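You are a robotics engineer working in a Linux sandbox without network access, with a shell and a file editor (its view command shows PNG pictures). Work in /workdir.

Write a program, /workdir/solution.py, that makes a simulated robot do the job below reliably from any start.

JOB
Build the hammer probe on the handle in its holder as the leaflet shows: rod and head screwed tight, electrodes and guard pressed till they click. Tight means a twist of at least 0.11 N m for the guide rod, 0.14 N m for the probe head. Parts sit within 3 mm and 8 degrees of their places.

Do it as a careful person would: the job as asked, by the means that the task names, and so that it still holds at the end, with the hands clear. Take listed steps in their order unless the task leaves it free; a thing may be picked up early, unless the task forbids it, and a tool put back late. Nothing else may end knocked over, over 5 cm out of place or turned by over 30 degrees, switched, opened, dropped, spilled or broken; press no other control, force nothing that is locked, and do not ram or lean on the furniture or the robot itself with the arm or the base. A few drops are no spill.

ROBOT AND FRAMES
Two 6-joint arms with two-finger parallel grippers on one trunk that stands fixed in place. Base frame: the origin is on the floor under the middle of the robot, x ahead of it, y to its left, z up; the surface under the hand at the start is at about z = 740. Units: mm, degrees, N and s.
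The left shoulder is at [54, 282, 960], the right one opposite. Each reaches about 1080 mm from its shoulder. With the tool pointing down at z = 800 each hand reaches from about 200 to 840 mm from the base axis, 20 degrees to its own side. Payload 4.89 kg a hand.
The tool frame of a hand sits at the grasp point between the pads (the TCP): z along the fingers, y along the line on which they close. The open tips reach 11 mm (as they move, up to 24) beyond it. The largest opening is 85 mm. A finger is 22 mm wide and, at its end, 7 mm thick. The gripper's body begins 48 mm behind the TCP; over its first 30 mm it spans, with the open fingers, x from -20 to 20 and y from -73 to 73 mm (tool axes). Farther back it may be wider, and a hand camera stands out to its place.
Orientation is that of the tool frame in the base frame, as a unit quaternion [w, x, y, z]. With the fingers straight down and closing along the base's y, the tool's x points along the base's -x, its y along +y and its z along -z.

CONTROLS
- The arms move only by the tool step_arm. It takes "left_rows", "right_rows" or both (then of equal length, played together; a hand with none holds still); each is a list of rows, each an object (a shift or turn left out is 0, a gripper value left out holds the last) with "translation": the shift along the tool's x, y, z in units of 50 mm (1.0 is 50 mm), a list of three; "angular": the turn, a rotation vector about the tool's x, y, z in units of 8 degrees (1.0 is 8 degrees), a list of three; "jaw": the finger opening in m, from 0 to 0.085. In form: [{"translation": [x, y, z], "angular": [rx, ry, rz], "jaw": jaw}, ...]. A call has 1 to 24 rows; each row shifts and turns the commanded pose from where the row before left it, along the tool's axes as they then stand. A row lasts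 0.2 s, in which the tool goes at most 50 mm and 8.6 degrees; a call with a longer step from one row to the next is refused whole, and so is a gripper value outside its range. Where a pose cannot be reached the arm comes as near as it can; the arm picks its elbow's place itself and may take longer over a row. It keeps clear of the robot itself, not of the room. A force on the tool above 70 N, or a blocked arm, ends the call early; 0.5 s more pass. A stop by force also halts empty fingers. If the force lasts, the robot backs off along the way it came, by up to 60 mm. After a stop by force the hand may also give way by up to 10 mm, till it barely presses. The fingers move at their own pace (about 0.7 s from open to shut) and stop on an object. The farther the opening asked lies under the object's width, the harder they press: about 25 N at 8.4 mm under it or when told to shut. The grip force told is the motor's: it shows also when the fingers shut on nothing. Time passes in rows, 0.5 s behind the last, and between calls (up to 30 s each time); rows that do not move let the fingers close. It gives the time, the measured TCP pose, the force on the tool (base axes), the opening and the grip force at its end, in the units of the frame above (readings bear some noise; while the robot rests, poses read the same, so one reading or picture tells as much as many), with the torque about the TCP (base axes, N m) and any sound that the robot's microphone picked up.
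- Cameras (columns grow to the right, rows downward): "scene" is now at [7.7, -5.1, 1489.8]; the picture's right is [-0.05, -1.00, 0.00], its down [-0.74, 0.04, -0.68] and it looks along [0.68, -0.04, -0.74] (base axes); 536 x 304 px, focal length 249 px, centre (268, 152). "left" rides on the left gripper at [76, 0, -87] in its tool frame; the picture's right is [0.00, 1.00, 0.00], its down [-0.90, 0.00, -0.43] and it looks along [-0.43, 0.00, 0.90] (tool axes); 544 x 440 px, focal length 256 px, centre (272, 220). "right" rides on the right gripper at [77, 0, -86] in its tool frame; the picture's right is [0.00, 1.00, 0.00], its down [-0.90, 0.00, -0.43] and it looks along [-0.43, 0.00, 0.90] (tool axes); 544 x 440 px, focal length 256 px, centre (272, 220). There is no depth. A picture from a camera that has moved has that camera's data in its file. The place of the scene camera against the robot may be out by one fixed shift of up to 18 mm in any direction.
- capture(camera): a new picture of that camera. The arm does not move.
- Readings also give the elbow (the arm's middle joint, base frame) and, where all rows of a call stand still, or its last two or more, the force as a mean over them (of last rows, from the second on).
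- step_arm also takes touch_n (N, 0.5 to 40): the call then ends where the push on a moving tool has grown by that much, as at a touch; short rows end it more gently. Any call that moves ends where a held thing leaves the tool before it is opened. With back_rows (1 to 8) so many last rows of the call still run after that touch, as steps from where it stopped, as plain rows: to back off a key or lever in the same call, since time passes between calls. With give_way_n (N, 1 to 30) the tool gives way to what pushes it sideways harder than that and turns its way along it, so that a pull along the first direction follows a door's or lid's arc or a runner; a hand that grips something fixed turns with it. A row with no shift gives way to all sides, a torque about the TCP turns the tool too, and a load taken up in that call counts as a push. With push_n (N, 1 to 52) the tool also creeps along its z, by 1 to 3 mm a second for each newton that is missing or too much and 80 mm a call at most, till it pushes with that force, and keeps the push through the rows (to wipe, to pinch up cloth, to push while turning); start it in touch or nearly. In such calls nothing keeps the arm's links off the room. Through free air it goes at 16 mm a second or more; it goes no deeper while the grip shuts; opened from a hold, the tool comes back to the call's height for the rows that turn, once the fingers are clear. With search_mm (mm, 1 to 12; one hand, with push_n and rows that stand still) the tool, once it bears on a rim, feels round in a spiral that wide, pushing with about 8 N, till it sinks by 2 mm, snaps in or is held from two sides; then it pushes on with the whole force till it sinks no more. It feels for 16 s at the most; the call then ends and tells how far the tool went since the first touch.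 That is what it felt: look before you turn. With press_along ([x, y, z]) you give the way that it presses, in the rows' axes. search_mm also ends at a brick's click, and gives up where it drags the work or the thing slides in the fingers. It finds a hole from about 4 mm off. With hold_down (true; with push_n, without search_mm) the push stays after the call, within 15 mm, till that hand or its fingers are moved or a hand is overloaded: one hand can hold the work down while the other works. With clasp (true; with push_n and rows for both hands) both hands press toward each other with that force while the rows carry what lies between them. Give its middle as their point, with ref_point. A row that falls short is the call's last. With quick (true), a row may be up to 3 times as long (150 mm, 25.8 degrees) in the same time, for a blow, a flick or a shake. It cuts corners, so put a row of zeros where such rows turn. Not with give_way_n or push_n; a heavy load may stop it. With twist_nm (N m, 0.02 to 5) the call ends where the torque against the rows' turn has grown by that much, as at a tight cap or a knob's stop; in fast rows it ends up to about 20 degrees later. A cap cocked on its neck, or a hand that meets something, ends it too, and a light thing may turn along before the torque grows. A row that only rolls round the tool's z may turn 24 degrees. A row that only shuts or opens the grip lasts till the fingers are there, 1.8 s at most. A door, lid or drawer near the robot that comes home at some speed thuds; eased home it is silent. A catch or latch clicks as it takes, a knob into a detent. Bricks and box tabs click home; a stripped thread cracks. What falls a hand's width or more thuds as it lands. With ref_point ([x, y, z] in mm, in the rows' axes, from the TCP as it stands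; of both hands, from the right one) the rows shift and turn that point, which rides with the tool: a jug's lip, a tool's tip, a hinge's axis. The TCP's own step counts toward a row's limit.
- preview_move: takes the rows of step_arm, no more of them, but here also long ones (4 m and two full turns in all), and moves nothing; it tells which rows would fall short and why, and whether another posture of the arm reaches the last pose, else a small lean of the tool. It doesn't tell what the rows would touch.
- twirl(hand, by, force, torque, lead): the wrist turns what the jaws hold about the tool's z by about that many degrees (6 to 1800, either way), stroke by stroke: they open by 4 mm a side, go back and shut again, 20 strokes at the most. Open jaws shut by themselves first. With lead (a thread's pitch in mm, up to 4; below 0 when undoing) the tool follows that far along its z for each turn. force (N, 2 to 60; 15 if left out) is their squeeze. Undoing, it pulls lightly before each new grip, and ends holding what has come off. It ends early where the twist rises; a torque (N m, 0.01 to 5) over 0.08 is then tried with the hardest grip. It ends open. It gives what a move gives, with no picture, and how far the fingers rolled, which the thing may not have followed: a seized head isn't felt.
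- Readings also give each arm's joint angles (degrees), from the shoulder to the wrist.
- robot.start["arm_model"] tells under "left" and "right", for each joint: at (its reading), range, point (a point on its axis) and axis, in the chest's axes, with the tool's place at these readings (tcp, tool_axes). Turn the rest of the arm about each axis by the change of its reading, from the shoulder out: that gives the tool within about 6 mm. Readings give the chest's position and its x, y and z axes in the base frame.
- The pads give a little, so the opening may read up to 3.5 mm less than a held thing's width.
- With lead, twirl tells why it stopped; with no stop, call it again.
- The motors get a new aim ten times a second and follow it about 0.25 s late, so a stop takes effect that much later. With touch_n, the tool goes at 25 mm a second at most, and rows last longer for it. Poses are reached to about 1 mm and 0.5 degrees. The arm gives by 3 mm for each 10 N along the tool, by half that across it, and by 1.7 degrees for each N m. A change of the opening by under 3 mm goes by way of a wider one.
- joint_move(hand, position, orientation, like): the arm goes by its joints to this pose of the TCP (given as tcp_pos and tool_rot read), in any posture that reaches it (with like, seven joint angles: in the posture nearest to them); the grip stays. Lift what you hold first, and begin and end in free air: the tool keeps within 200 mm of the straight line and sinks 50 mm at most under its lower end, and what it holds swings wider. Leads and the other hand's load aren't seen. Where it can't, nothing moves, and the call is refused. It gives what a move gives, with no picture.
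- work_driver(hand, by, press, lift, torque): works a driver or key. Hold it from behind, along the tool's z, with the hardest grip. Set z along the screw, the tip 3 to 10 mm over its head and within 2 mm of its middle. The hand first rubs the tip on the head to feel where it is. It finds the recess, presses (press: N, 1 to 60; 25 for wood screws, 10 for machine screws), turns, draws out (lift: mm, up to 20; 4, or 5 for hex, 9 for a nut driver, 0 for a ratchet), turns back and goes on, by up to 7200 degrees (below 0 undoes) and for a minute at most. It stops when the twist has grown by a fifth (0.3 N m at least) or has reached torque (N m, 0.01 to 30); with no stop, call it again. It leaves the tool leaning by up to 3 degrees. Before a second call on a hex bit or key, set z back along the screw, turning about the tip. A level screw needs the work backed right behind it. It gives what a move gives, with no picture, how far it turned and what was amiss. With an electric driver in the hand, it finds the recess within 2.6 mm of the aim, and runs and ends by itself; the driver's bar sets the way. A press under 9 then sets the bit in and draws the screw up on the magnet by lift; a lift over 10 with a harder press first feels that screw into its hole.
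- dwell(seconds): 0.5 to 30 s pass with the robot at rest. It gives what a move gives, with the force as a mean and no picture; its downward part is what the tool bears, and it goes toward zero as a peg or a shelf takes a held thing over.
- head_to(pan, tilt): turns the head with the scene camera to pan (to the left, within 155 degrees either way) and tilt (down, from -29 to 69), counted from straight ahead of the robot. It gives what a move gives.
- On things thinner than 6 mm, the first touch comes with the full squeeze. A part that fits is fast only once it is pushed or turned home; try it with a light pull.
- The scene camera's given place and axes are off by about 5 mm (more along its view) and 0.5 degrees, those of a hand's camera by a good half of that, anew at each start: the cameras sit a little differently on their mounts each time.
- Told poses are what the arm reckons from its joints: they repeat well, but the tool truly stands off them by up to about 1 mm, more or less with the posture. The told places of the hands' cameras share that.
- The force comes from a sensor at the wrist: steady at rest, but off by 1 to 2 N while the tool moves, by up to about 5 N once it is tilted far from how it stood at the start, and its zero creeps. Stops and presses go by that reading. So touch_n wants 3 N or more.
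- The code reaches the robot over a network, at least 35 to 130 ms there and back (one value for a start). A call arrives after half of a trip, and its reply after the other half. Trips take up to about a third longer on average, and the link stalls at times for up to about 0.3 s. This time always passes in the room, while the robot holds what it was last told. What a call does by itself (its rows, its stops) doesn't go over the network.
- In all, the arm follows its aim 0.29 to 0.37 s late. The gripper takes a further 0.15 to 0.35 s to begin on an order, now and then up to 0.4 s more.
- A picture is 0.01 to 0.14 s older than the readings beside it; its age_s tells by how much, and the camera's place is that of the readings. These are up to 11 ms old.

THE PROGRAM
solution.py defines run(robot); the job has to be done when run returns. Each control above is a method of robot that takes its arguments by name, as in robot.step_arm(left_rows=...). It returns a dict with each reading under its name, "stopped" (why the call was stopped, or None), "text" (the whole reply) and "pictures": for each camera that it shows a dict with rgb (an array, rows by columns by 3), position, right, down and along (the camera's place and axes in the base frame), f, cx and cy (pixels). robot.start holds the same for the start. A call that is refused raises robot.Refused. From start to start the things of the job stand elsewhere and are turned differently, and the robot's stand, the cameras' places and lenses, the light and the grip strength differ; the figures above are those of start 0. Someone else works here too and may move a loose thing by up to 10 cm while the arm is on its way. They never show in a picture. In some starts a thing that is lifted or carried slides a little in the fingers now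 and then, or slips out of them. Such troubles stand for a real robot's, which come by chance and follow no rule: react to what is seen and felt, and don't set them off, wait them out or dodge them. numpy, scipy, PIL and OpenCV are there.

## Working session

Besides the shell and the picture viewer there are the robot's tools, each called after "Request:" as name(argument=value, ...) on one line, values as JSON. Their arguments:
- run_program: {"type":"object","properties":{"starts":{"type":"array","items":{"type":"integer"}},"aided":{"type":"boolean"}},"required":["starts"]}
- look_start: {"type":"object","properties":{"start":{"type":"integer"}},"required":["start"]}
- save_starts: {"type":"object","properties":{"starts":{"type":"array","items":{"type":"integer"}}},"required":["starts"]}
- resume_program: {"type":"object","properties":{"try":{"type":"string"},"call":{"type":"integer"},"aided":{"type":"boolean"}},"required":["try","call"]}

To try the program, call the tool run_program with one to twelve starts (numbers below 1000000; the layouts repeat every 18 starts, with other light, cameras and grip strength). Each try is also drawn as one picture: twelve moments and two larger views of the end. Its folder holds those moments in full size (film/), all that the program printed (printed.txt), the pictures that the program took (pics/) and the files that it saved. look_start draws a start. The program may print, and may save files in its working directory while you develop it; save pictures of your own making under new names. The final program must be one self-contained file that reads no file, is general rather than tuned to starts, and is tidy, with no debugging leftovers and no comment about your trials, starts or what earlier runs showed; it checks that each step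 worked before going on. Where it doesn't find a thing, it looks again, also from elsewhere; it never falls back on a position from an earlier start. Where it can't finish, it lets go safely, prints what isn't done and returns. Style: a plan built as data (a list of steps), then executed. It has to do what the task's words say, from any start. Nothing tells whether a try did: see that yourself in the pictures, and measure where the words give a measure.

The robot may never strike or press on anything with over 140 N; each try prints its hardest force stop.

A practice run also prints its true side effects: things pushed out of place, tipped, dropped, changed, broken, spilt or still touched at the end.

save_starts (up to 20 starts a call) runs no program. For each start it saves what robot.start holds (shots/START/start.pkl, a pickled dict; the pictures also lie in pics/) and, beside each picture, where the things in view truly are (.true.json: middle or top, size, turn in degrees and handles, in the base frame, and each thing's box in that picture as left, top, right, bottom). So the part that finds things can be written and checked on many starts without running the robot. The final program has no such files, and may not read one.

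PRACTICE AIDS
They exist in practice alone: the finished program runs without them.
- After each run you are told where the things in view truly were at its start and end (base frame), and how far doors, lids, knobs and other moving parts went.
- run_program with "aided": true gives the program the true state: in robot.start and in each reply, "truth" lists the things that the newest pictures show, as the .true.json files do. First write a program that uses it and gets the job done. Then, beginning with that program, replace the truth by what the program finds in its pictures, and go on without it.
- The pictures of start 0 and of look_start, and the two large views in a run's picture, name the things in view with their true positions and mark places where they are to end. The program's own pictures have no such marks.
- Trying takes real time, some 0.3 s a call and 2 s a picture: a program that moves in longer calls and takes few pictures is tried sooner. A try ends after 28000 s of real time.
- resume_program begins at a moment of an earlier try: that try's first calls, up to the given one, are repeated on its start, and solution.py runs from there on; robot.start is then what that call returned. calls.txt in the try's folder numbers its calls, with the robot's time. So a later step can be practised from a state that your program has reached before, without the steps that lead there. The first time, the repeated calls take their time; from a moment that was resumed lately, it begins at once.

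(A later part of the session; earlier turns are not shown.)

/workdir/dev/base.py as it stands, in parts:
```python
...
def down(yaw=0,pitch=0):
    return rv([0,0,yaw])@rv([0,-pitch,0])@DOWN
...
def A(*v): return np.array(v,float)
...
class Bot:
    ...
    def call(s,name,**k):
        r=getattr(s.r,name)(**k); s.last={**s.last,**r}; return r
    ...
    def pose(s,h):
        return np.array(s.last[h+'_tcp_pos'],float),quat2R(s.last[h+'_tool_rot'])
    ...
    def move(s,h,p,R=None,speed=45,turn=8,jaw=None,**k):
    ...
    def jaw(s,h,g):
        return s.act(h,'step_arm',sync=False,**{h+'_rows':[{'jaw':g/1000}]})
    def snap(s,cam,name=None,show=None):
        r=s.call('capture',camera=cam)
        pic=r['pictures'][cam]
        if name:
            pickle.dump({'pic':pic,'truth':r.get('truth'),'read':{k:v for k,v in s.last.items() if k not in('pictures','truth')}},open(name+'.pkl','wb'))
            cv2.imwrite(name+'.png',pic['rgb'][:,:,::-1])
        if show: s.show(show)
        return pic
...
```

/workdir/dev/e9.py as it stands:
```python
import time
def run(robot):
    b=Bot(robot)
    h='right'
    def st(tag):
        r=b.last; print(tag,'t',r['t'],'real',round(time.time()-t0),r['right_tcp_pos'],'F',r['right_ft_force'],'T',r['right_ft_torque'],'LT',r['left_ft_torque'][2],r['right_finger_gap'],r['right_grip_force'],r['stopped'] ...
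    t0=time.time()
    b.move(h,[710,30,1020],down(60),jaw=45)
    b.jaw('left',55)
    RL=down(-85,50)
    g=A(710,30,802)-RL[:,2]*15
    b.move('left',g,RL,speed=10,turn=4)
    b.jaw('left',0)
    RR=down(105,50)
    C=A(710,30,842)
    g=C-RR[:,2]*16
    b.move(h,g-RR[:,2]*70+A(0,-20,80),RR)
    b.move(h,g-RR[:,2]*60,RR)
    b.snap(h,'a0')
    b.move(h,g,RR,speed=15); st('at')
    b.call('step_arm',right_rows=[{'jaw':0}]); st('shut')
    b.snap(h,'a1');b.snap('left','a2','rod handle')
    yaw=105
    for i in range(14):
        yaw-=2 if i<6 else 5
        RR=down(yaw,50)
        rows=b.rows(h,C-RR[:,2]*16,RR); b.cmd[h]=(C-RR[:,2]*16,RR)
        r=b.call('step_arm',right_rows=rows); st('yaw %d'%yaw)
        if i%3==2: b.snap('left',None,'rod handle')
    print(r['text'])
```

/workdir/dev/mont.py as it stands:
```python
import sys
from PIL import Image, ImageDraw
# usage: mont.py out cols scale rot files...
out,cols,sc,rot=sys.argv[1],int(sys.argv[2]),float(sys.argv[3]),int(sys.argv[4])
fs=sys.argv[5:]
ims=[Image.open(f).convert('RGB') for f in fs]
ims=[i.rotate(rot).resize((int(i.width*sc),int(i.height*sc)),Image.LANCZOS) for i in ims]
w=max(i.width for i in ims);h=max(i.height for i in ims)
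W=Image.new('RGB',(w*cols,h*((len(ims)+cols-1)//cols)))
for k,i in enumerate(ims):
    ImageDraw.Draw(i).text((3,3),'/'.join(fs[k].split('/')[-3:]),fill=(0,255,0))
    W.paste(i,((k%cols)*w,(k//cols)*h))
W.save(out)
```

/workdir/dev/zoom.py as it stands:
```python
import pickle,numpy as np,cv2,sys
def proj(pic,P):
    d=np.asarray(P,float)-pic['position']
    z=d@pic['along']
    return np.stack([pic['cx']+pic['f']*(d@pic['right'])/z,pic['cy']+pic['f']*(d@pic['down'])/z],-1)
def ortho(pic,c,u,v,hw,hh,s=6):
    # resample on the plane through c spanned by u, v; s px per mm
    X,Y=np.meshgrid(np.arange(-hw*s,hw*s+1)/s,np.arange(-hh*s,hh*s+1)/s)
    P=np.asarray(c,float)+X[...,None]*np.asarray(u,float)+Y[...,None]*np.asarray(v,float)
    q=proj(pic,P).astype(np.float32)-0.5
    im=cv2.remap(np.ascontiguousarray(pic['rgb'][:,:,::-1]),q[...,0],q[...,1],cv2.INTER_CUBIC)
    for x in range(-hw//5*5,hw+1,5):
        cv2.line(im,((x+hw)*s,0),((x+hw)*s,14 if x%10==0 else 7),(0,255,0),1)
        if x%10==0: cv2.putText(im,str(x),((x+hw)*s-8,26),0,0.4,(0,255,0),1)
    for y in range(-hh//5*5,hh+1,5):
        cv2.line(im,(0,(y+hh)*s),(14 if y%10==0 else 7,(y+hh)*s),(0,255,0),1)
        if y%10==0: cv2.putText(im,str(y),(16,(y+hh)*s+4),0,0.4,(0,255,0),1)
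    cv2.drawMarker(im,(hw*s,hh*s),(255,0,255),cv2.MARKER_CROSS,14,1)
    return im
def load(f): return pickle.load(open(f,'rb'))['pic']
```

Request:
resume_program(try="runs/011_start0", call=51, aided=true)

```text
start 0: the program ran to its end; ended at 311 s after 29 calls; force stops 0; side effects: hp handle is still touched; hp rod is still touched; picture: runs/013_start0/film.png
truly, at the start (base frame, mm): rubber buffer middle [520.0, 53.0, 755.0], turned -22.0 degrees; rubber buffer middle [744.0, -243.0, 755.0], turned -27.0 degrees; slide weight middle [783.0, 93.0, 780.0], turned 144.0 degrees; guide rod middle [589.0, 193.0, 771.0], turned 0.0 degrees; probe head middle [763.0, 162.0, 763.0], turned 96.0 degrees; electrode middle [800.0, 27.0, 771.0], turned 33.0 degrees; electrode middle [588.0, -78.0, 771.0], turned 41.0 degrees; electrode guard middle [864.0, 56.0, 774.0], turned -30.0 degrees; folded teal t-shirt middle [623.0, -408.0, 771.0], turned -89.0 degrees; folded teal t-shirt middle [617.0, -403.0, 750.0], turned -91.0 degrees; probe handle middle [710.0, 30.0, 788.0], turned -90.0 degrees; red long-sleeved top middle [750.0, 448.0, 768.0], its own corners (two of the hem, then the upper outer ends) [[763.0, 364.0, 744.0], [719.0, 373.0, 741.0], [677.0, 452.0, 755.0], [748.0, 508.0, 755.0]], the middle of its top edge [669.0, 469.0, 753.0], 15% lying open; hammer probe parts board middle [680.0, 30.0, 761.0], turned -90.0 degrees; yellow t-shirt middle [843.0, -395.0, 769.0], its own corners (two of the hem, then the upper outer ends) [[892.0, -415.0, 742.0], [826.0, -410.0, 741.0], [758.0, -416.0, 741.0], [909.0, -357.0, 741.0]], the middle of its top edge [789.0, -380.0, 762.0], 20% lying open
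truly, at the end (base frame, mm): rubber buffer middle [520.0, 53.0, 755.0], turned -22.0 degrees; slide weight middle [783.0, 93.0, 780.0], turned 144.0 degrees; guide rod middle [710.0, 31.0, 884.0], turned 65.0 degrees; probe head middle [763.0, 162.0, 763.0], turned 96.0 degrees; electrode middle [800.0, 27.0, 771.0], turned 33.0 degrees; electrode middle [588.0, -78.0, 771.0], turned 41.0 degrees; electrode guard middle [865.0, 56.0, 774.0], turned -30.0 degrees; probe handle middle [710.0, 30.0, 788.0], turned -95.0 degrees; hammer probe parts board middle [680.0, 30.0, 761.0], turned -90.0 degrees; hammer probe leaflet middle [1039.0, 2.0, 873.0], turned -87.0 degrees; red long-sleeved top middle [750.0, 448.0, 768.0], its own corners (two of the hem, then the upper outer ends) [[763.0, 364.0, 744.0], [719.0, 373.0, 741.0], [677.0, 452.0, 755.0], [748.0, 508.0, 755.0]], the middle of its top edge [669.0, 469.0, 753.0], 15% lying open; folded teal t-shirt middle [623.0, -408.0, 771.0], turned -89.0 degrees; folded teal t-shirt middle [617.0, -403.0, 750.0], turned -91.0 degrees; yellow t-shirt middle [843.0, -395.0, 769.0], its own corners (two of the hem, then the upper outer ends) [[892.0, -415.0, 742.0], [826.0, -410.0, 741.0], [758.0, -416.0, 741.0], [909.0, -357.0, 741.0]], the middle of its top edge [789.0, -380.0, 762.0], 20% lying open
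0 [817.0, 951.0] {}
   TRUE probe handle [710.0, 30.0, 788.0] -91.0 0 [749.0, 827.0] {}
yaw 97 t 300.8 real 48 [712.0, 17.9, 852.5] F [0.6, -0.1, -0.5] T [0.08, 0.05, 0.31] LT 0.02 21.5 24.8 None []
yaw 95 t 301.8 real 50 [711.5, 17.8, 852.4] F [1.1, 0.1, -0.9] T [0.1, 0.08, 0.34] LT -0.02 21.5 24.3 None []
yaw 93 t 302.7 real 52 [711.0, 17.7, 852.8] F [1.2, 0.5, -0.9] T [0.06, 0.07, 0.36] LT -0.05 21.5 24.3 None []
   TRUE guide rod [710.0, 30.0, 884.0] 82.0 0 [817.0, 951.0] {}
   TRUE probe handle [710.0, 30.0, 788.0] -91.0 0 [749.0, 827.0] {}
yaw 88 t 303.9 real 56 [709.6, 17.5, 852.6] F [0.8, 0.3, -0.7] T [0.07, 0.05, 0.36] LT -0.1 21.5 24.5 None []
yaw 83 t 304.9 real 59 [708.9, 17.8, 852.6] F [1.6, 0.2, -1.2] T [0.11, 0.05, 0.42] LT -0.09 21.5 24.9 None []
yaw 78 t 306.0 real 62 [708.0, 18.0, 852.7] F [1.0, 0.2, -1.0] T [0.08, 0.06, 0.41] LT -0.08 21.5 25.0 None []
   TRUE guide rod [710.0, 30.0, 884.0] 70.0 0 [817.0, 951.0] {}
   TRUE probe handle [710.0, 30.0, 788.0] -91.0 0 [749.0, 827.0] {}
yaw 73 t 307.1 real 65 [706.5, 17.9, 852.6] F [-0.1, 1.2, -1.2] T [0.02, 0.11, 0.44] LT -0.07 22.0 24.6 None []
yaw 68 t 308.1 real 68 [705.4, 18.3, 852.6] F [0.5, 1.2, -1.1] T [0.06, 0.0, 0.34] LT -0.12 22.0 24.7 None []
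yaw 63 t 309.0 real 70 [704.4, 18.5, 852.6] F [-0.4, 1.7, -1.2] T [0.1, 0.09, 0.27] LT 0.0 22.0 25.1 None []
   TRUE guide rod [710.0, 31.0, 884.0] 66.0 0 [817.0, 951.0] {}
   TRUE probe handle [710.0, 30.0, 788.0] -95.0 0 [749.0, 827.0] {}
yaw 58 t 310.4 real 74 [703.1, 19.1, 852.7] F [-0.6, 1.1, -1.3] T [0.11, 0.0, 0.18] LT 0.01 21.5 24.5 None []
yaw 53 t 311.3 real 76 [702.5, 20.5, 852.5] F [1.1, 1.4, -1.6] T [0.0, -0.05, 0.21] LT -0.09 21.5 25.4 None []
t: 311.3
left_tcp_pos: [709.0, 41.2, 812.0]
left_tool_rot: [0.311, 0.614, 0.667, -0.286]
left_ft_force: [0.2, -0.1, -0.4]
left_ft_torque: [-0.05, -0.03, -0.09]
left_finger_gap: 31.5
left_grip_force: 24.5
left_joint angles: [5.4, 46.3, 0.0, 95.2, 153.3, 41.1, -74.5]
left_elbow: [364.9, 383.9, 1253.8]
right_tcp_pos: [702.5, 20.5, 852.5]
right_tool_rot: [0.377, -0.406, 0.811, 0.19]
right_ft_force: [1.1, 1.4, -1.6]
right_ft_torque: [0.0, -0.05, 0.21]
right_finger_gap: 21.5
right_grip_force: 25.4
right_joint angles: [16.0, 44.5, 0.0, 101.2, 189.0, 62.4, -26.0]
right_elbow: [343.9, -330.9, 1262.9]
right joints allow a turn about the tool's z of: [200.0, -150.0]
chest position: [-0.0, -0.0, 960.1]
chest axes: [[1.0, 0.0, 0.0], [0.0, 1.0, -0.0001], [0.0, 0.0001, 1.0]]
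head pan, tilt: [-3.1, 47.4]
```

```bash
cd /workdir; d=runs/013_start0; head -18 $d/printed.txt | cut -c1-200; python3 dev/mont.py pics/m.png 3 1.0 180 $d/a{0,1,2}.png $d/film/$(ls $d/film | tail -3 | head -1) ; ls $d/film
```

```text
move right [ 710   30 1020] err [0.9 0.  0.3] ang [ 0.06 -0.1  -0.1 ] F [-0.1, -0.5, -0.7] gap 45.2 
# step_arm {} 
     t: 284.5 | tcp_pos: [705.4, 37.6, 819.5] | ft_force: [-1.1, -0.6, -0.4] | mean force: [-1.12, -0.41, -0.47] | ft_torque: [-0.02, -0.08, 0.17] | finger_gap: 55.2 | grip_force: 0.1
move left [709.   41.4 811.6] err [ 0.3 -0.2  0.1] ang [-0.18 -0.25  0.04] F [-0.8, -0.2, 0.1] gap 55.2 
# step_arm {} 
     t: 288.3 | tcp_pos: [709.2, 41.2, 811.8] | ft_force: [-0.9, -0.4, 0.4] | mean force: [-0.79, -0.38, 0.06] | ft_torque: [0.02, 0.0, 0.12] | finger_gap: 31.5 | grip_force: 24.8
move right [727.1 -53.6 977.3] err [0.9 0.6 1.3] ang [ 0.34  0.08 -0.29] F [0.5, 0.2, -0.3] gap 45.2 
move right [725.1 -26.2 890.9] err [ 0.2 -0.1  0.1] ang [ 0.26  0.15 -0.25] F [1.0, -0.1, -0.4] gap 44.8 
move right [713.2  18.2 852.3] err [0.4 0.  0.3] ang [ 0.18  0.21 -0.21] F [0.7, -0.2, -0.5] gap 44.8 
at t 294.2 real 29 [713.6, 18.2, 852.6] F [0.7, -0.2, -0.5] T [0.09, 0.03, 0.14] LT 0.12 44.8 0.2 None []
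shut t 296.4 real 33 [713.5, 18.1, 852.7] F [1.5, 0.8, 0.8] T [0.05, 0.0, 0.15] LT 0.12 22.0 24.6 None []
   TRUE guide rod [710.0, 30.0, 884.0] 86.0 0 [817.0, 951.0] {}
   TRUE probe handle [710.0, 30.0, 788.0] -90.0 0 [749.0, 827.0] {}
yaw 103 t 297.8 real 39 [713.2, 18.2, 852.7] F [0.8, -1.8, 0.3] T [-0.01, 0.02, 0.18] LT 0.07 21.5 24.4 None []
yaw 101 t 298.8 real 42 [712.8, 17.9, 852.7] F [1.3, -0.1, -0.6] T [0.14, 0.01, 0.25] LT 0.03 21.5 24.6 None []
yaw 99 t 299.7 real 44 [712.5, 17.8, 852.6] F [0.5, 0.0, -0.6] T [0.09, 0.03, 0.29] LT 0.03 21.5 25.0 None []
   TRUE guide rod [710.0, 30.0, 884.0] 86.0 0 [817.0, 951.0] {}
   TRUE probe handle [710.0, 30.0, 788.0] -91.0 0 [749.0, 827.0] {}
00_203s.png
01_203s.png
02_280s.png
03_280s.png
04_280s.png
05_280s.png
06_296s.png
07_296s.png
08_296s.png
09_296s.png
10_311s.png
11_311s.png
```

View /workdir/pics/m.png

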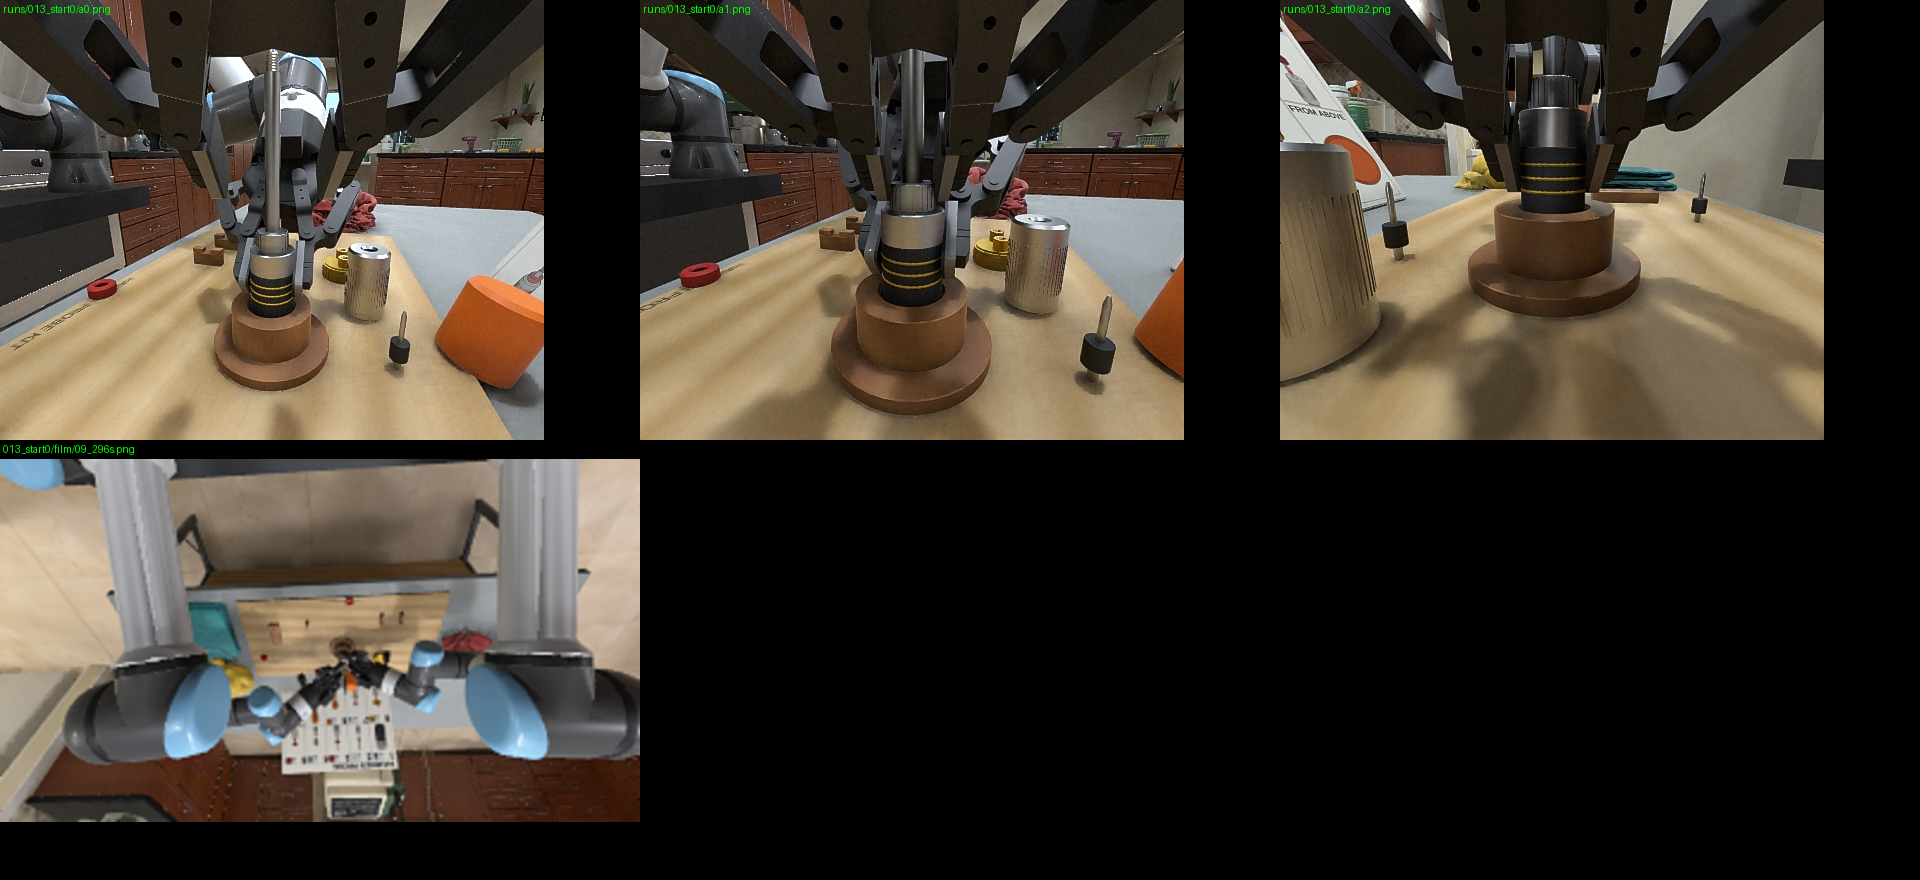

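```bash
cd /workdir
python3 - <<'EOF'
import sys; sys.path.insert(0,'dev')
from zoom import *
def side(f,c,hw,hh,s):
    p=load(f); d=np.array(c,float)-p['position']; u=np.cross(d,[0,0,1.]); u/=np.linalg.norm(u)
    im=ortho(p,c,u,[0,0,-1],hw,hh,s); return (255*(im/255.)**0.7).astype(np.uint8)
a=side('runs/013_start0/a2.pkl',[800,27,779],15,40,10)
b=side('runs/013_start0/a2.pkl',[710,30,809],50,40,10)
c=side('runs/009_start0/a4.pkl',[710,30,839],25,40,10)
e=side('runs/009_start0/a1.pkl',[588,-78,779],15,40,10)
cv2.imwrite('pics/m.png',np.hstack([a,b,c,e]))
EOF
cat > dev/e10.py <<'EOF'
import time
def tip(g): return 11+13*(np.sqrt(57.15**2-(37.6-(85-g)/2)**2)-43)/14.1
def run(robot):
    b=Bot(robot)
    t0=time.time()
    def st(tag,h):
        r=b.last; print(tag,'t',r['t'],'real',round(time.time()-t0),r[h+'_tcp_pos'],'F',r[h+'_ft_force'],'T',r[h+'_ft_torque'],r[h+'_finger_gap'],r[h+'_grip_force'],[l for l in r['text'].split('\n') if not l.startswith(('left_','right_','chest','head','t:','left j','right j'))])
    home={'left':A(560,330,1060),'right':A(560,-330,1060)}
    b.move('right',[710,30,1020],down(0),jaw=45)
    b.move('right',home['right'])
    b.jaw('left',55)
    p,R=b.cmd['left']; b.move('left',p-R[:,2]*70+A(0,0,40))
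    def pick(h,xy,z,wide,jaw,R,name):
        b.move(h,[xy[0],xy[1],900],R,jaw=wide); b.snap(h,name+'_0')
        b.move(h,[xy[0],xy[1],z],speed=30); b.snap(h,name+'_1')
        b.call('step_arm',**{h+'_rows':[{'jaw':jaw/1000}]}); st('grip',h)
        b.move(h,[xy[0],xy[1],1030]); b.snap(h,name+'_2',name.rstrip('12'))
    def slide(h,z0,z1,wide,name):
        b.move(h,[710,30,1030]); b.move(h,[710,30,z0]); b.snap(h,name+'_3',name.rstrip('12'))
        b.move(h,[710,30,z1],speed=5,touch_n=6); st('down',h)
        b.call('step_arm',**{h+'_rows':[{'jaw':wide/1000}]}); st('open',h)
        b.move(h,[710,30,1030]); st('up',h); b.snap(h,name+'_4',name.rstrip('12')+' rod')
    pick('left',[520,53],774,45,22,down(0),'buffer1')
    slide('left',951+25+6,907,45,'buffer1')
    pick('left',[783,93],806,60,0,down(0),'weight')
    slide('left',951+57+6,905,60,'weight')
    b.move('left',home['left'])
    pick('right',[744,-243],774,45,22,down(0),'buffer2')
    slide('right',951+25+6,935,45,'buffer2')
    b.move('right',home['right'])
    b.move('left',[763,162,1030],down(0))
    pick('left',[763,162],772.5,66,0,down(0),'head')
    RR=down(80,50); g=A(710,30,804)-RR[:,2]*15
    b.move('right',g-RR[:,2]*70+A(0,0,80),RR,jaw=55); b.move('right',g-RR[:,2]*60); b.move('right',g,speed=15); b.jaw('right',0)
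    h='left'
    b.move(h,[710,30,1030],down(140)); b.move(h,[710,30,951+23.5+5]); b.snap(h,'head_3','head rod'); b.snap('right','head_3r')
    b.move(h,[710,30,960],speed=2,touch_n=5); st('touch',h)
    b.snap(h,None,'head rod')
    for i in range(10):
        j=b.last['left_joint angles'][6]; n=int((j+168)/24)
        b.call('step_arm',left_rows=[{'angular':[0,0,3]}]*n,push_n=4,twist_nm=0.1); st('turn j6=%.0f'%b.last['left_joint angles'][6],h)
        stop=b.last['stopped']
        b.snap(h,'head_t%d'%i,'head rod')
        if stop: break
        j=b.last['left_joint angles'][6]; n=int((168-j)/24)
        b.call('step_arm',left_rows=[{'jaw':0.054}])
        b.call('step_arm',left_rows=[{'angular':[0,0,-3]}]*n); st('back',h)
        b.call('step_arm',left_rows=[{'jaw':0}])
    for i in range(5):
        b.call('dwell',seconds=0.5); st('dwell %s'%b.last['right_ft_torque'],h)
        if i<4: b.call('step_arm',left_rows=[{'angular':[0,0,0.4]}])
    b.jaw(h,66); st('open %s'%b.last['right_ft_torque'],h)
    b.snap(h,'head_9','head rod handle')
EOF
cat dev/base.py dev/e10.py > solution.py
```

```text
(no output)
```

Request:
resume_program(try="runs/011_start0", call=51, aided=true)

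```text
start 0: the program ran to its end; ended at 396 s after 84 calls; force stops 0; side effects: hp handle is still touched; picture: runs/014_start0/film.png
truly, at the start (base frame, mm): rubber buffer middle [520.0, 53.0, 755.0], turned -22.0 degrees; rubber buffer middle [744.0, -243.0, 755.0], turned -27.0 degrees; slide weight middle [783.0, 93.0, 780.0], turned 144.0 degrees; guide rod middle [589.0, 193.0, 771.0], turned 0.0 degrees; probe head middle [763.0, 162.0, 763.0], turned 96.0 degrees; electrode middle [800.0, 27.0, 771.0], turned 33.0 degrees; electrode middle [588.0, -78.0, 771.0], turned 41.0 degrees; electrode guard middle [864.0, 56.0, 774.0], turned -30.0 degrees; folded teal t-shirt middle [623.0, -408.0, 771.0], turned -89.0 degrees; folded teal t-shirt middle [617.0, -403.0, 750.0], turned -91.0 degrees; probe handle middle [710.0, 30.0, 788.0], turned -90.0 degrees; red long-sleeved top middle [750.0, 448.0, 768.0], its own corners (two of the hem, then the upper outer ends) [[763.0, 364.0, 744.0], [719.0, 373.0, 741.0], [677.0, 452.0, 755.0], [748.0, 508.0, 755.0]], the middle of its top edge [669.0, 469.0, 753.0], 15% lying open; hammer probe parts board middle [680.0, 30.0, 761.0], turned -90.0 degrees; yellow t-shirt middle [843.0, -395.0, 769.0], its own corners (two of the hem, then the upper outer ends) [[892.0, -415.0, 742.0], [826.0, -410.0, 741.0], [758.0, -416.0, 741.0], [909.0, -357.0, 741.0]], the middle of its top edge [789.0, -380.0, 762.0], 20% lying open
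truly, at the end (base frame, mm): rubber buffer middle [709.0, 30.0, 846.0], turned -16.0 degrees; rubber buffer middle [709.0, 30.0, 920.0], turned -25.0 degrees; slide weight middle [709.0, 30.0, 883.0], turned 145.0 degrees; guide rod middle [709.0, 30.0, 884.0], turned 87.0 degrees; probe head middle [762.0, 160.0, 763.0], turned 99.0 degrees; electrode middle [799.0, 27.0, 771.0], turned 33.0 degrees; electrode middle [587.0, -78.0, 771.0], turned 41.0 degrees; electrode guard middle [864.0, 56.0, 774.0], turned -30.0 degrees; probe handle middle [709.0, 30.0, 788.0], turned -90.0 degrees; hammer probe parts board middle [679.0, 30.0, 761.0], turned -90.0 degrees; hammer probe leaflet middle [1039.0, 2.0, 873.0], turned -87.0 degrees; folded teal t-shirt middle [617.0, -403.0, 750.0], turned -91.0 degrees; folded teal t-shirt middle [623.0, -408.0, 771.0], turned -89.0 degrees; red long-sleeved top middle [750.0, 448.0, 768.0], its own corners (two of the hem, then the upper outer ends) [[763.0, 364.0, 744.0], [719.0, 373.0, 741.0], [677.0, 452.0, 755.0], [748.0, 508.0, 755.0]], the middle of its top edge [669.0, 469.0, 753.0], 15% lying open; yellow t-shirt middle [843.0, -395.0, 769.0], its own corners (two of the hem, then the upper outer ends) [[892.0, -415.0, 742.0], [826.0, -410.0, 741.0], [758.0, -416.0, 741.0], [909.0, -357.0, 741.0]], the middle of its top edge [789.0, -380.0, 762.0], 20% lying open
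t_force: [0.1, -0.3, 0.7] | ft_torque: [0.02, 0.06, 0.0] | finger_gap: 0.0 | grip_force: 19.2 | stopped in row 6 (left hand): the force on the tool changed by as much as was asked; the commanded pose now lies on the row's line, as far along as the tool got
move left [710  30 960] err [-0.5 -0.2 15. ] ang [ 0.29  0.14 -0.39] F [0.1, -0.3, 0.7] gap 0.0 
touch t 372.2 real 152 [709.5, 29.8, 975.0] F [0.1, -0.3, 0.7] T [0.02, 0.06, 0.0] 0.0 19.2 ["stopped in row 6 (left hand): the force on the tool changed by as much as was asked; the commanded pose now lies on the row's line, as far along as the tool got"]
   TRUE guide rod [709.0, 30.0, 884.0] 87.0 0 [817.0, 951.0] {}
   TRUE probe head [762.0, 160.0, 763.0] 99.0 0 [749.0, 778.0] {}
turn j6=-151 t 376.2 real 165 [709.3, 30.2, 974.9] F [0.7, 0.0, 3.7] T [-0.01, 0.06, -0.01] 0.0 15.6 []
   TRUE guide rod [709.0, 30.0, 884.0] 87.0 0 [817.0, 951.0] {}
   TRUE probe head [762.0, 160.0, 763.0] 99.0 0 [749.0, 778.0] {}
back t 381.3 real 178 [709.1, 29.9, 973.2] F [-0.3, -0.1, 0.0] T [0.0, 0.0, -0.02] 54.0 0.1 []
turn j6=131 t 384.3 real 187 [709.2, 29.7, 974.9] F [0.3, -0.1, 0.5] T [-0.02, 0.08, 0.04] 0.0 18.8 ['stopped in row 3 (left hand): the held thing left the tool; the commanded pose is now the measured one']
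   TRUE guide rod [709.0, 30.0, 884.0] 87.0 0 [817.0, 951.0] {}
   TRUE probe head [762.0, 160.0, 763.0] 99.0 0 [749.0, 778.0] {}
dwell [-0.05, 0.02, 0.16] t 385.6 real 192 [709.2, 29.7, 974.9] F [0.0, -0.7, 0.1] T [0.07, 0.02, -0.02] 0.0 18.9 []
dwell [-0.02, 0.01, 0.16] t 387.7 real 197 [709.3, 29.7, 975.0] F [-0.5, -0.1, -0.5] T [-0.01, -0.02, -0.02] 0.0 18.1 []
dwell [-0.03, 0.03, 0.2] t 389.7 real 201 [709.3, 29.7, 975.0] F [0.1, 0.1, -0.4] T [-0.02, 0.06, 0.01] 0.0 18.3 []
dwell [0.0, 0.02, 0.18] t 391.8 real 206 [709.3, 29.7, 975.0] F [-0.1, -0.3, -0.1] T [0.02, 0.02, -0.01] 0.0 18.2 []
dwell [-0.01, 0.03, 0.19] t 393.9 real 210 [709.3, 29.7, 975.0] F [0.0, 0.0, -0.3] T [-0.02, 0.02, 0.0] 0.0 18.1 []
# step_arm {} 
     t: 395.7 | tcp_pos: [709.3, 29.7, 975.0] | ft_force: [0.1, -0.2, -0.2] | mean force: [0.22, -0.07, -0.1] | ft_torque: [0.01, 0.04, 0.0] | finger_gap: 66.5 | grip_force: 0.1
open [-0.02, 0.03, 0.17] t 395.7 real 213 [709.3, 29.7, 975.0] F [0.1, -0.2, -0.2] T [0.01, 0.04, 0.0] 66.5 0.1 []
   TRUE guide rod [709.0, 30.0, 884.0] 87.0 0 [817.0, 951.0] {}
   TRUE probe head [762.0, 160.0, 763.0] 99.0 0 [749.0, 778.0] {}
   TRUE probe handle [709.0, 30.0, 788.0] -90.0 0 [749.0, 827.0] {}
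```

View /workdir/pics/m.png

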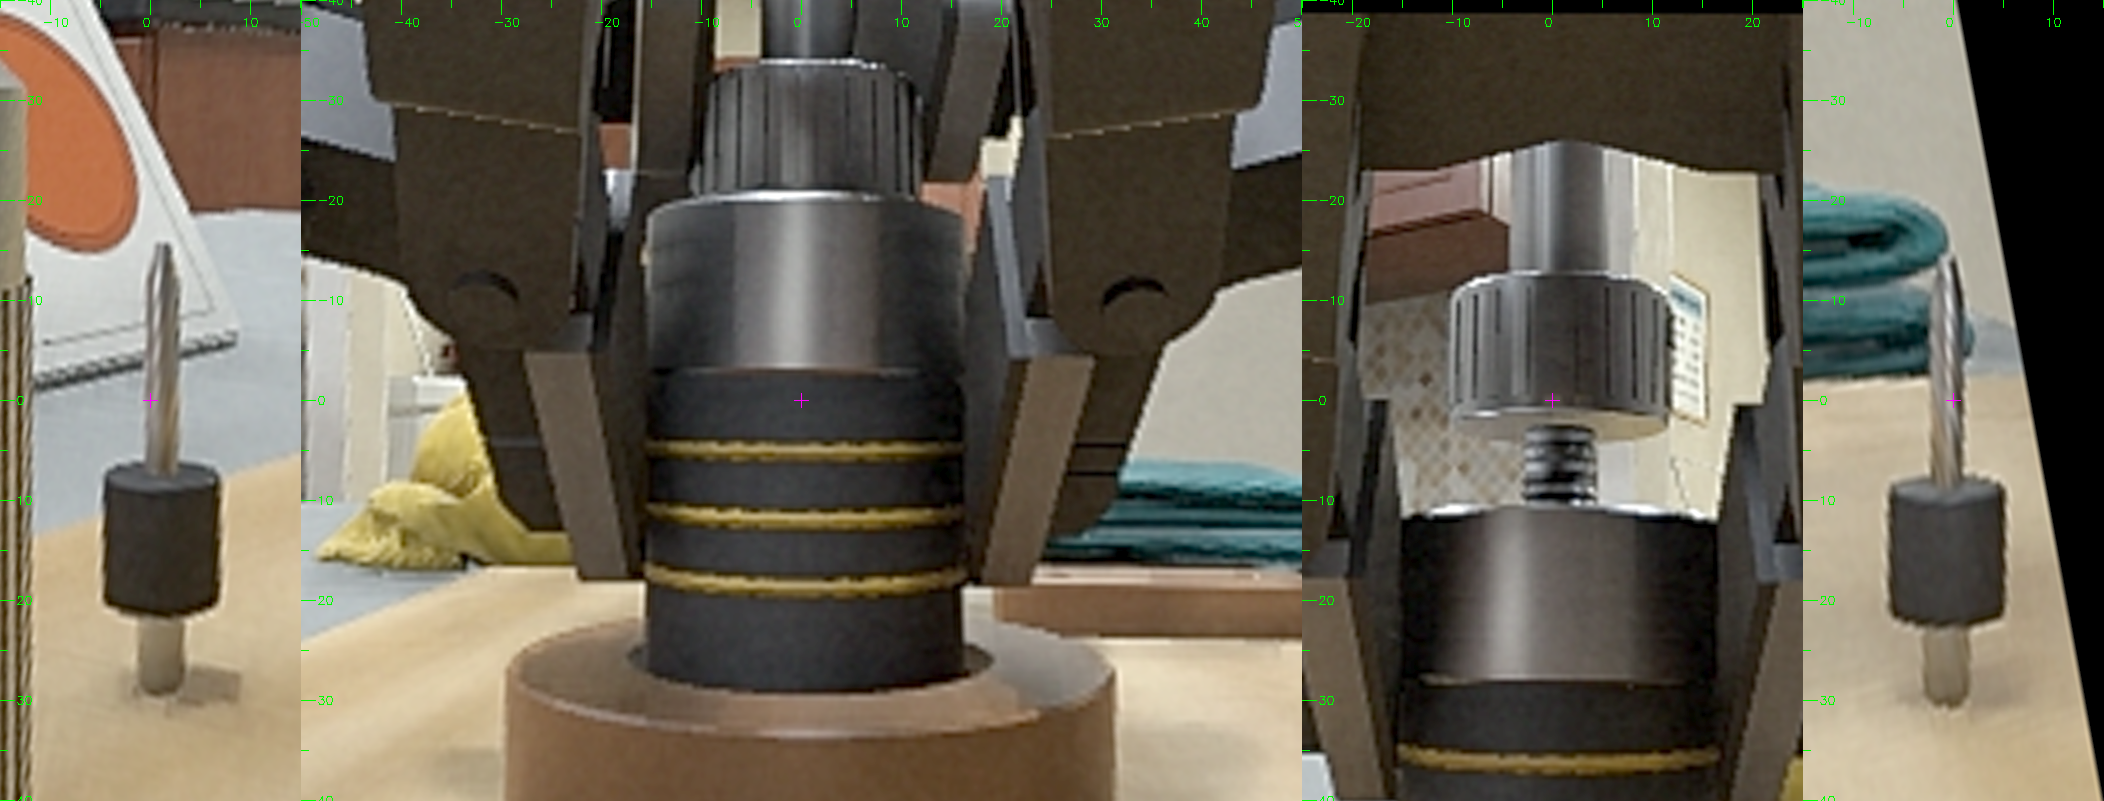

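```bash
cd /workdir; d=runs/014_start0; grep -v "^move" $d/printed.txt | head -48 | cut -c1-190; grep "^move left \[763" $d/printed.txt; python3 dev/mont.py pics/m.png 4 0.9 180 $d/{buffer1_1,buffer1_3,buffer1_4,weight_3,buffer2_3,buffer2_4,head_1,head_2}.png
```

```text
# step_arm {} 
     t: 285.6 | tcp_pos: [705.4, 37.6, 819.6] | ft_force: [-1.1, -0.5, -0.6] | mean force: [-1.09, -0.26, -0.54] | ft_torque: [-0.06, -0.08, 0.15] | finger_gap: 55.2 | grip_force: 0.0
grip t 294.1 real 23 [520.0, 52.9, 773.2] F [0.1, 0.1, 0.0] T [-0.03, 0.04, 0.01] 25.5 7.3 []
   TRUE rubber buffer [519.0, 52.0, 1012.0] -21.0 0 [1006.0, 1018.0] {}
   TRUE rubber buffer [744.0, -243.0, 755.0] -27.0 0 [749.0, 761.0] {}
   TRUE rubber buffer [709.0, 30.0, 964.0] -21.0 0 [958.0, 970.0] {}
   TRUE rubber buffer [744.0, -243.0, 755.0] -27.0 0 [749.0, 761.0] {}
down t 303.0 real 37 [710.0, 29.2, 907.4] F [0.0, 0.0, 0.2] T [-0.02, 0.03, 0.0] 25.5 7.8 []
open t 304.6 real 39 [710.0, 29.2, 907.4] F [0.1, 0.1, 0.0] T [-0.02, 0.05, 0.0] 45.2 0.1 []
up t 305.9 real 40 [709.2, 29.6, 1029.6] F [0.4, -0.2, -0.4] T [0.01, 0.09, -0.02] 45.2 0.1 []
   TRUE rubber buffer [710.0, 30.0, 846.0] -17.0 0 [840.0, 852.0] {}
   TRUE rubber buffer [744.0, -243.0, 755.0] -27.0 0 [749.0, 761.0] {}
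   TRUE guide rod [710.0, 30.0, 884.0] 86.0 0 [817.0, 951.0] {}
grip t 311.8 real 50 [782.4, 92.8, 806.6] F [-0.5, -0.2, 0.0] T [-0.02, -0.01, 0.0] 35.5 24.2 []
   TRUE slide weight [782.0, 93.0, 1003.0] 144.0 0 [972.0, 1034.0] {}
   TRUE slide weight [710.0, 30.0, 988.0] 144.0 0 [957.0, 1019.0] {}
STOP t: 321.4 | tcp_pos: [710.1, 29.5, 909.5] | ft_force: [-0.2, -0.1, -2.8] | ft_torque: [0.0, -0.02, -0.01] | finger_gap: 35.5 | grip_force: 24.8 | stopped in row 22 (left hand): the force
down t 321.4 real 68 [710.1, 29.5, 909.5] F [-0.2, -0.1, -2.8] T [0.0, -0.02, -0.01] 35.5 24.8 ["stopped in row 22 (left hand): the force on the tool changed by as much as was asked; the com
open t 322.8 real 70 [709.6, 29.6, 909.7] F [0.2, 0.0, -0.2] T [-0.01, 0.08, 0.01] 60.5 0.0 []
up t 324.1 real 71 [709.7, 30.0, 1030.3] F [-0.4, -0.6, -0.9] T [0.07, -0.01, -0.01] 60.5 0.0 []
   TRUE slide weight [711.0, 30.0, 883.0] 144.0 0 [852.0, 914.0] {}
   TRUE guide rod [710.0, 30.0, 884.0] 86.0 0 [817.0, 951.0] {}
grip t 332.0 real 81 [743.9, -241.7, 773.5] F [0.0, -0.6, -0.1] T [0.1, -0.01, 0.01] 26.0 8.4 []
   TRUE rubber buffer [710.0, 30.0, 846.0] -17.0 0 [840.0, 852.0] {}
   TRUE rubber buffer [744.0, -242.0, 1012.0] -26.0 1 [1005.0, 1018.0] {}
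   TRUE rubber buffer [710.0, 30.0, 846.0] -17.0 0 [840.0, 852.0] {}
   TRUE rubber buffer [709.0, 31.0, 964.0] -26.0 1 [957.0, 970.0] {}
down t 340.5 real 96 [709.8, 30.8, 938.0] F [-0.5, -0.9, 5.5] T [0.03, -0.07, 0.0] 26.0 8.5 []
open t 342.3 real 99 [709.9, 30.7, 938.0] F [-0.4, -0.3, 0.1] T [0.05, -0.07, 0.01] 45.5 0.0 []
up t 343.6 real 100 [709.6, 30.6, 1030.3] F [-0.3, -0.1, -0.4] T [0.02, -0.04, -0.02] 45.5 0.1 []
   TRUE rubber buffer [710.0, 30.0, 846.0] -17.0 0 [840.0, 852.0] {}
   TRUE rubber buffer [710.0, 31.0, 920.0] -26.0 0 [914.0, 926.0] {}
   TRUE guide rod [710.0, 30.0, 884.0] 86.0 0 [817.0, 951.0] {}
grip t 353.9 real 114 [763.2, 163.3, 773.3] F [0.2, -0.3, 0.2] T [0.02, 0.05, 0.0] 45.5 24.4 []
STOP t: 355.9 | tcp_pos: [763.1, 162.4, 1004.9] | ft_force: [0.0, -0.4, -0.9] | ft_torque: [0.05, 0.02, 0.03] | finger_gap: 0.0 | grip_force: 19.4 | stopped in row 6 (left hand): the held th
   TRUE probe head [763.0, 160.0, 763.0] 99.0 0 [749.0, 778.0] {}
# step_arm {} 
     t: 364.6 | tcp_pos: [706.8, 19.5, 813.7] | ft_force: [3.4, 0.3, -0.2] | mean force: [2.88, 0.55, -0.25] | ft_torque: [0.04, 0.0, 0.09] | finger_gap: 31.2 | grip_force: 24.8
   TRUE guide rod [709.0, 30.0, 884.0] 87.0 0 [817.0, 951.0] {}
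   TRUE probe head [762.0, 160.0, 763.0] 99.0 0 [749.0, 778.0] {}
STOP t: 372.2 | tcp_pos: [709.5, 29.8, 975.0] | ft_force: [0.1, -0.3, 0.7] | ft_torque: [0.02, 0.06, 0.0] | finger_gap: 0.0 | grip_force: 19.2 | stopped in row 6 (left hand): the force on th
touch t 372.2 real 152 [709.5, 29.8, 975.0] F [0.1, -0.3, 0.7] T [0.02, 0.06, 0.0] 0.0 19.2 ["stopped in row 6 (left hand): the force on the tool changed by as much as was asked; the command
   TRUE guide rod [709.0, 30.0, 884.0] 87.0 0 [817.0, 951.0] {}
   TRUE probe head [762.0, 160.0, 763.0] 99.0 0 [749.0, 778.0] {}
turn j6=-151 t 376.2 real 165 [709.3, 30.2, 974.9] F [0.7, 0.0, 3.7] T [-0.01, 0.06, -0.01] 0.0 15.6 []
   TRUE guide rod [709.0, 30.0, 884.0] 87.0 0 [817.0, 951.0] {}
   TRUE probe head [762.0, 160.0, 763.0] 99.0 0 [749.0, 778.0] {}
back t 381.3 real 178 [709.1, 29.9, 973.2] F [-0.3, -0.1, 0.0] T [0.0, 0.0, -0.02] 54.0 0.1 []
move left [763 162 900] err [-0.7  1.3  0.6] ang [ 0.34 -0.11  0.34] F [-0.2, -0.2, -0.1] gap 66.5 
move left [763.  162.  772.5] err [0.4 1.2 0.6] ang [ 0.23 -0.11  0.34] F [0.0, -0.3, -0.1] gap 66.5 
```

View /workdir/pics/m.png

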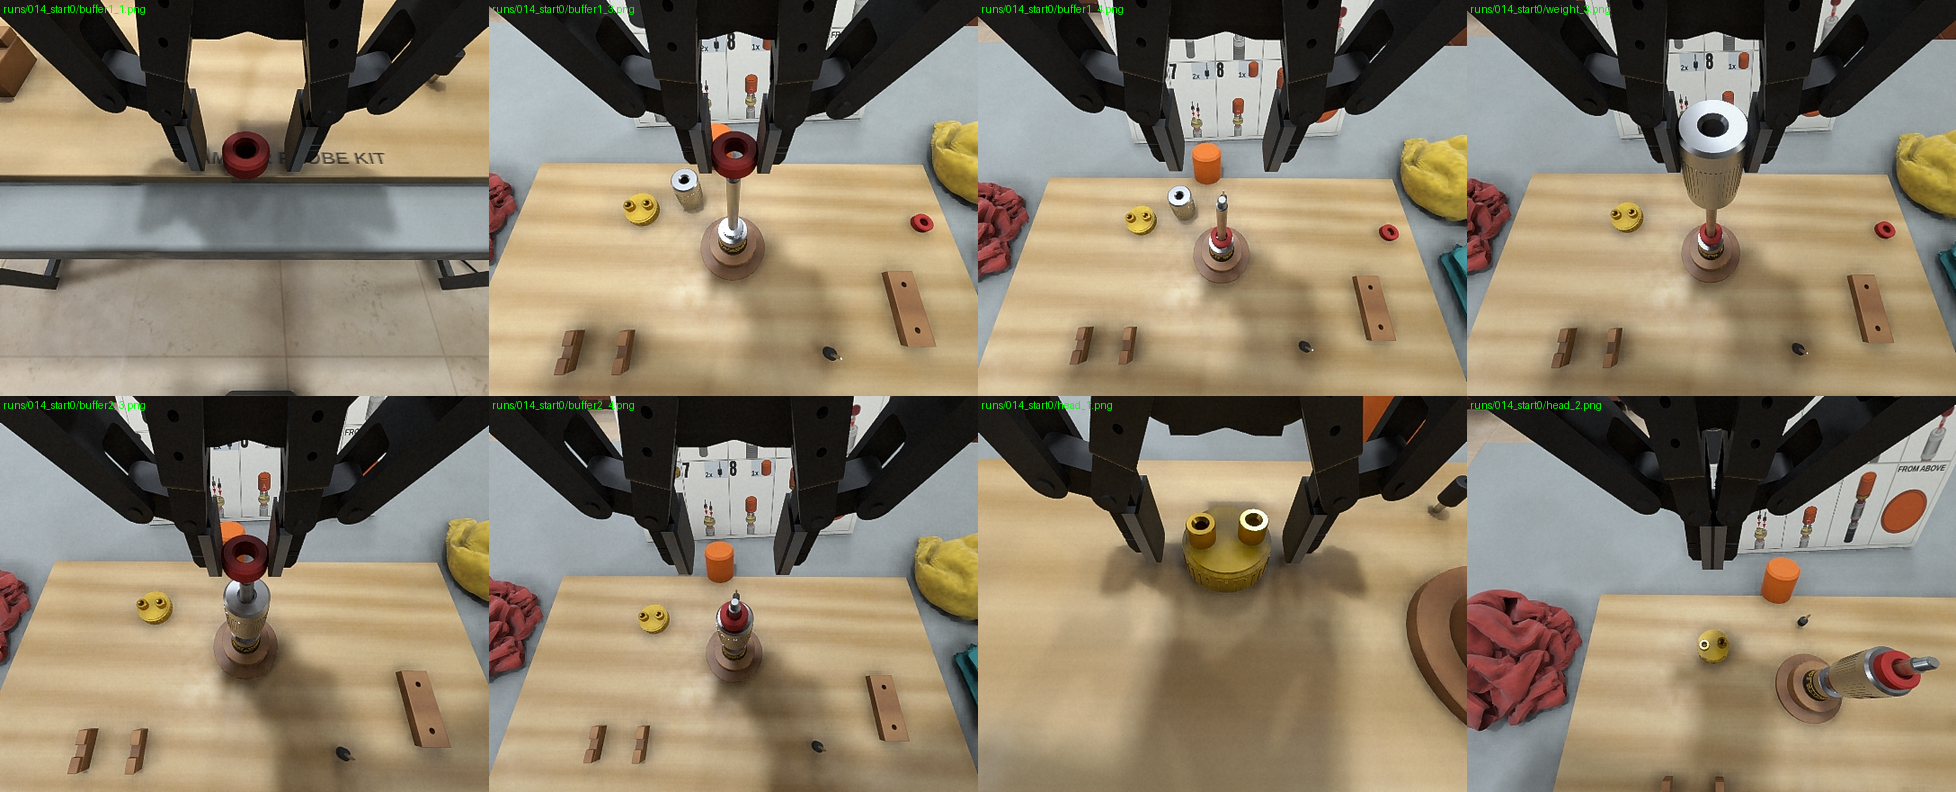

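```bash
cd /workdir
cat > dev/e11.py <<'EOF'
import time
def run(robot):
    b=Bot(robot)
    t0=time.time()
    def st(tag,h):
        r=b.last; print(tag,'t',r['t'],r[h+'_tcp_pos'],'F',r[h+'_ft_force'],'T',r[h+'_ft_torque'],r[h+'_finger_gap'],r[h+'_grip_force'],[l[:70] for l in r['text'].split('\n') if not l.startswith(('left_','right_','chest','head','t:','left j','right j'))])
    def true(n): return [t for t in b.last['truth'] if t['name'].split()[-1]==n]
    home={'left':A(560,330,1060),'right':A(560,-330,1060)}
    b.move('right',[710,30,1020],down(0),jaw=45)
    b.move('right',home['right'])
    b.jaw('left',55)
    p,R=b.cmd['left']; b.move('left',p-R[:,2]*70+A(0,0,40))
    def pick(h,xy,z,wide,jaw,R,name):
        for k in range(3):
            b.move(h,[xy[0],xy[1],900],R,jaw=wide); b.snap(h,name+'_0')
            xy=min([t['centre'][:2] for t in true(name.rstrip('12'))],key=lambda c:np.hypot(c[0]-xy[0],c[1]-xy[1]))
            b.move(h,[xy[0],xy[1],z+30],speed=30); b.move(h,[xy[0],xy[1],z],speed=15); b.snap(h,name+'_1')
            b.call('step_arm',**{h+'_rows':[{'jaw':jaw/1000}]}); st('grip',h)
            b.move(h,[xy[0],xy[1],z+30],speed=6)
            b.move(h,[xy[0],xy[1],1050],speed=30); b.snap(h,name+'_2',name.rstrip('12'))
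            if b.last[h+'_finger_gap']>jaw+2: return
    pick('left',[763,162],772.5,66,0,down(0),'head')
    RR=down(80,50); g=A(710,30,804)-RR[:,2]*15
    b.move('right',g-RR[:,2]*70+A(0,0,80),RR,jaw=55); b.move('right',g-RR[:,2]*60); b.move('right',g,speed=15); b.jaw('right',0)
    h='left'
    b.move(h,[710,30,1030],down(140)); b.move(h,[710,30,951+23.5+5]); b.snap(h,'head_3','head rod'); b.snap('right','head_3r')
    b.move(h,[710,30,960],speed=2,touch_n=5); st('touch',h)
    b.snap(h,None,'head rod')
    for i in range(10):
        j=b.last['left_joint angles'][6]; n=int((j+168)/24)
        b.call('step_arm',left_rows=[{'angular':[0,0,3]}]*n,push_n=4,twist_nm=0.1); st('turn j6=%.0f'%b.last['left_joint angles'][6],h)
        stop=b.last['stopped']
        b.snap(h,'head_t%d'%i,'head rod')
        if stop: break
        j=b.last['left_joint angles'][6]; n=int((168-j)/24)
        b.call('step_arm',left_rows=[{'jaw':0.054}])
        b.call('step_arm',left_rows=[{'angular':[0,0,-3]}]*n); st('back',h)
        b.call('step_arm',left_rows=[{'jaw':0}])
    for i in range(4):
        b.call('dwell',seconds=0.5); st('dwell %s'%b.last['right_ft_torque'],h)
        if i<3: b.call('step_arm',left_rows=[{'angular':[0,0,0.4]}])
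    b.call('step_arm',left_rows=[{'jaw':0.066}]); st('open %s'%b.last['right_ft_torque'],h)
    b.snap(h,'head_9','head rod handle')
    b.cmd[h]=b.pose(h)
    b.move(h,[710,30,1050]); b.snap(h,'head_10')
    j=b.last['left_joint angles'][6]; n=int(abs(j)/24)
    if n: b.call('step_arm',left_rows=[{'angular':[0,0,3*np.sign(j)]}]*n)
    b.cmd[h]=b.pose(h)
    b.jaw('right',55); b.move('right',g-RR[:,2]*70+A(0,0,40)); b.move('right',home['right'],down(0))
    b.move(h,[730,30,1020],down(0)); b.snap(h,'head_11','head'); H=true('head')[0]
    b.move(h,home[h],down(0))
    ya=H['yaw']; c=A(*H['centre'][:2],H['foot_top_z'][1]); u=A(np.cos(np.radians(ya)),np.sin(np.radians(ya)),0)
    yw=(ya+90)%180-90
    h='right'
    for k,(xy,R) in enumerate([([800,27],down(-90)),([588,-78],down(0))]):
        name='electrode%d'%(k+1)
        if k==0: b.move(h,[800,-60,1050],R); b.move(h,[800,27,1050])
        pick(h,xy,749+10.5+24,35,0,R,name)
        s=c+u*12.5*(1-2*k)
        b.move(h,s+A(0,0,70),down(yw)); b.move(h,s+A(0,0,34.5+4)); b.snap(h,name+'_3','electrode head')
        b.move(h,s+A(0,0,15),speed=2,touch_n=4); st('touch',h); b.snap(h,None,'electrode')
        for f in (8,14,20,28):
            r=b.call('step_arm',right_rows=[{}]*5,push_n=f); st('push %d'%f,h)
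            if 'click' in r['text']: break
        b.snap(h,name+'_4','electrode')
        b.call('step_arm',right_rows=[{'jaw':0.024}]); b.cmd[h]=b.pose(h)
        b.move(h,s+A(0,0,90)); b.snap(h,name+'_5','electrode'); 
        if k==0: b.move(h,[588,-78,1050],down(0))
    b.move(h,home[h],down(0))
EOF
cat dev/base.py dev/e11.py > solution.py
```

```text
(no output)
```

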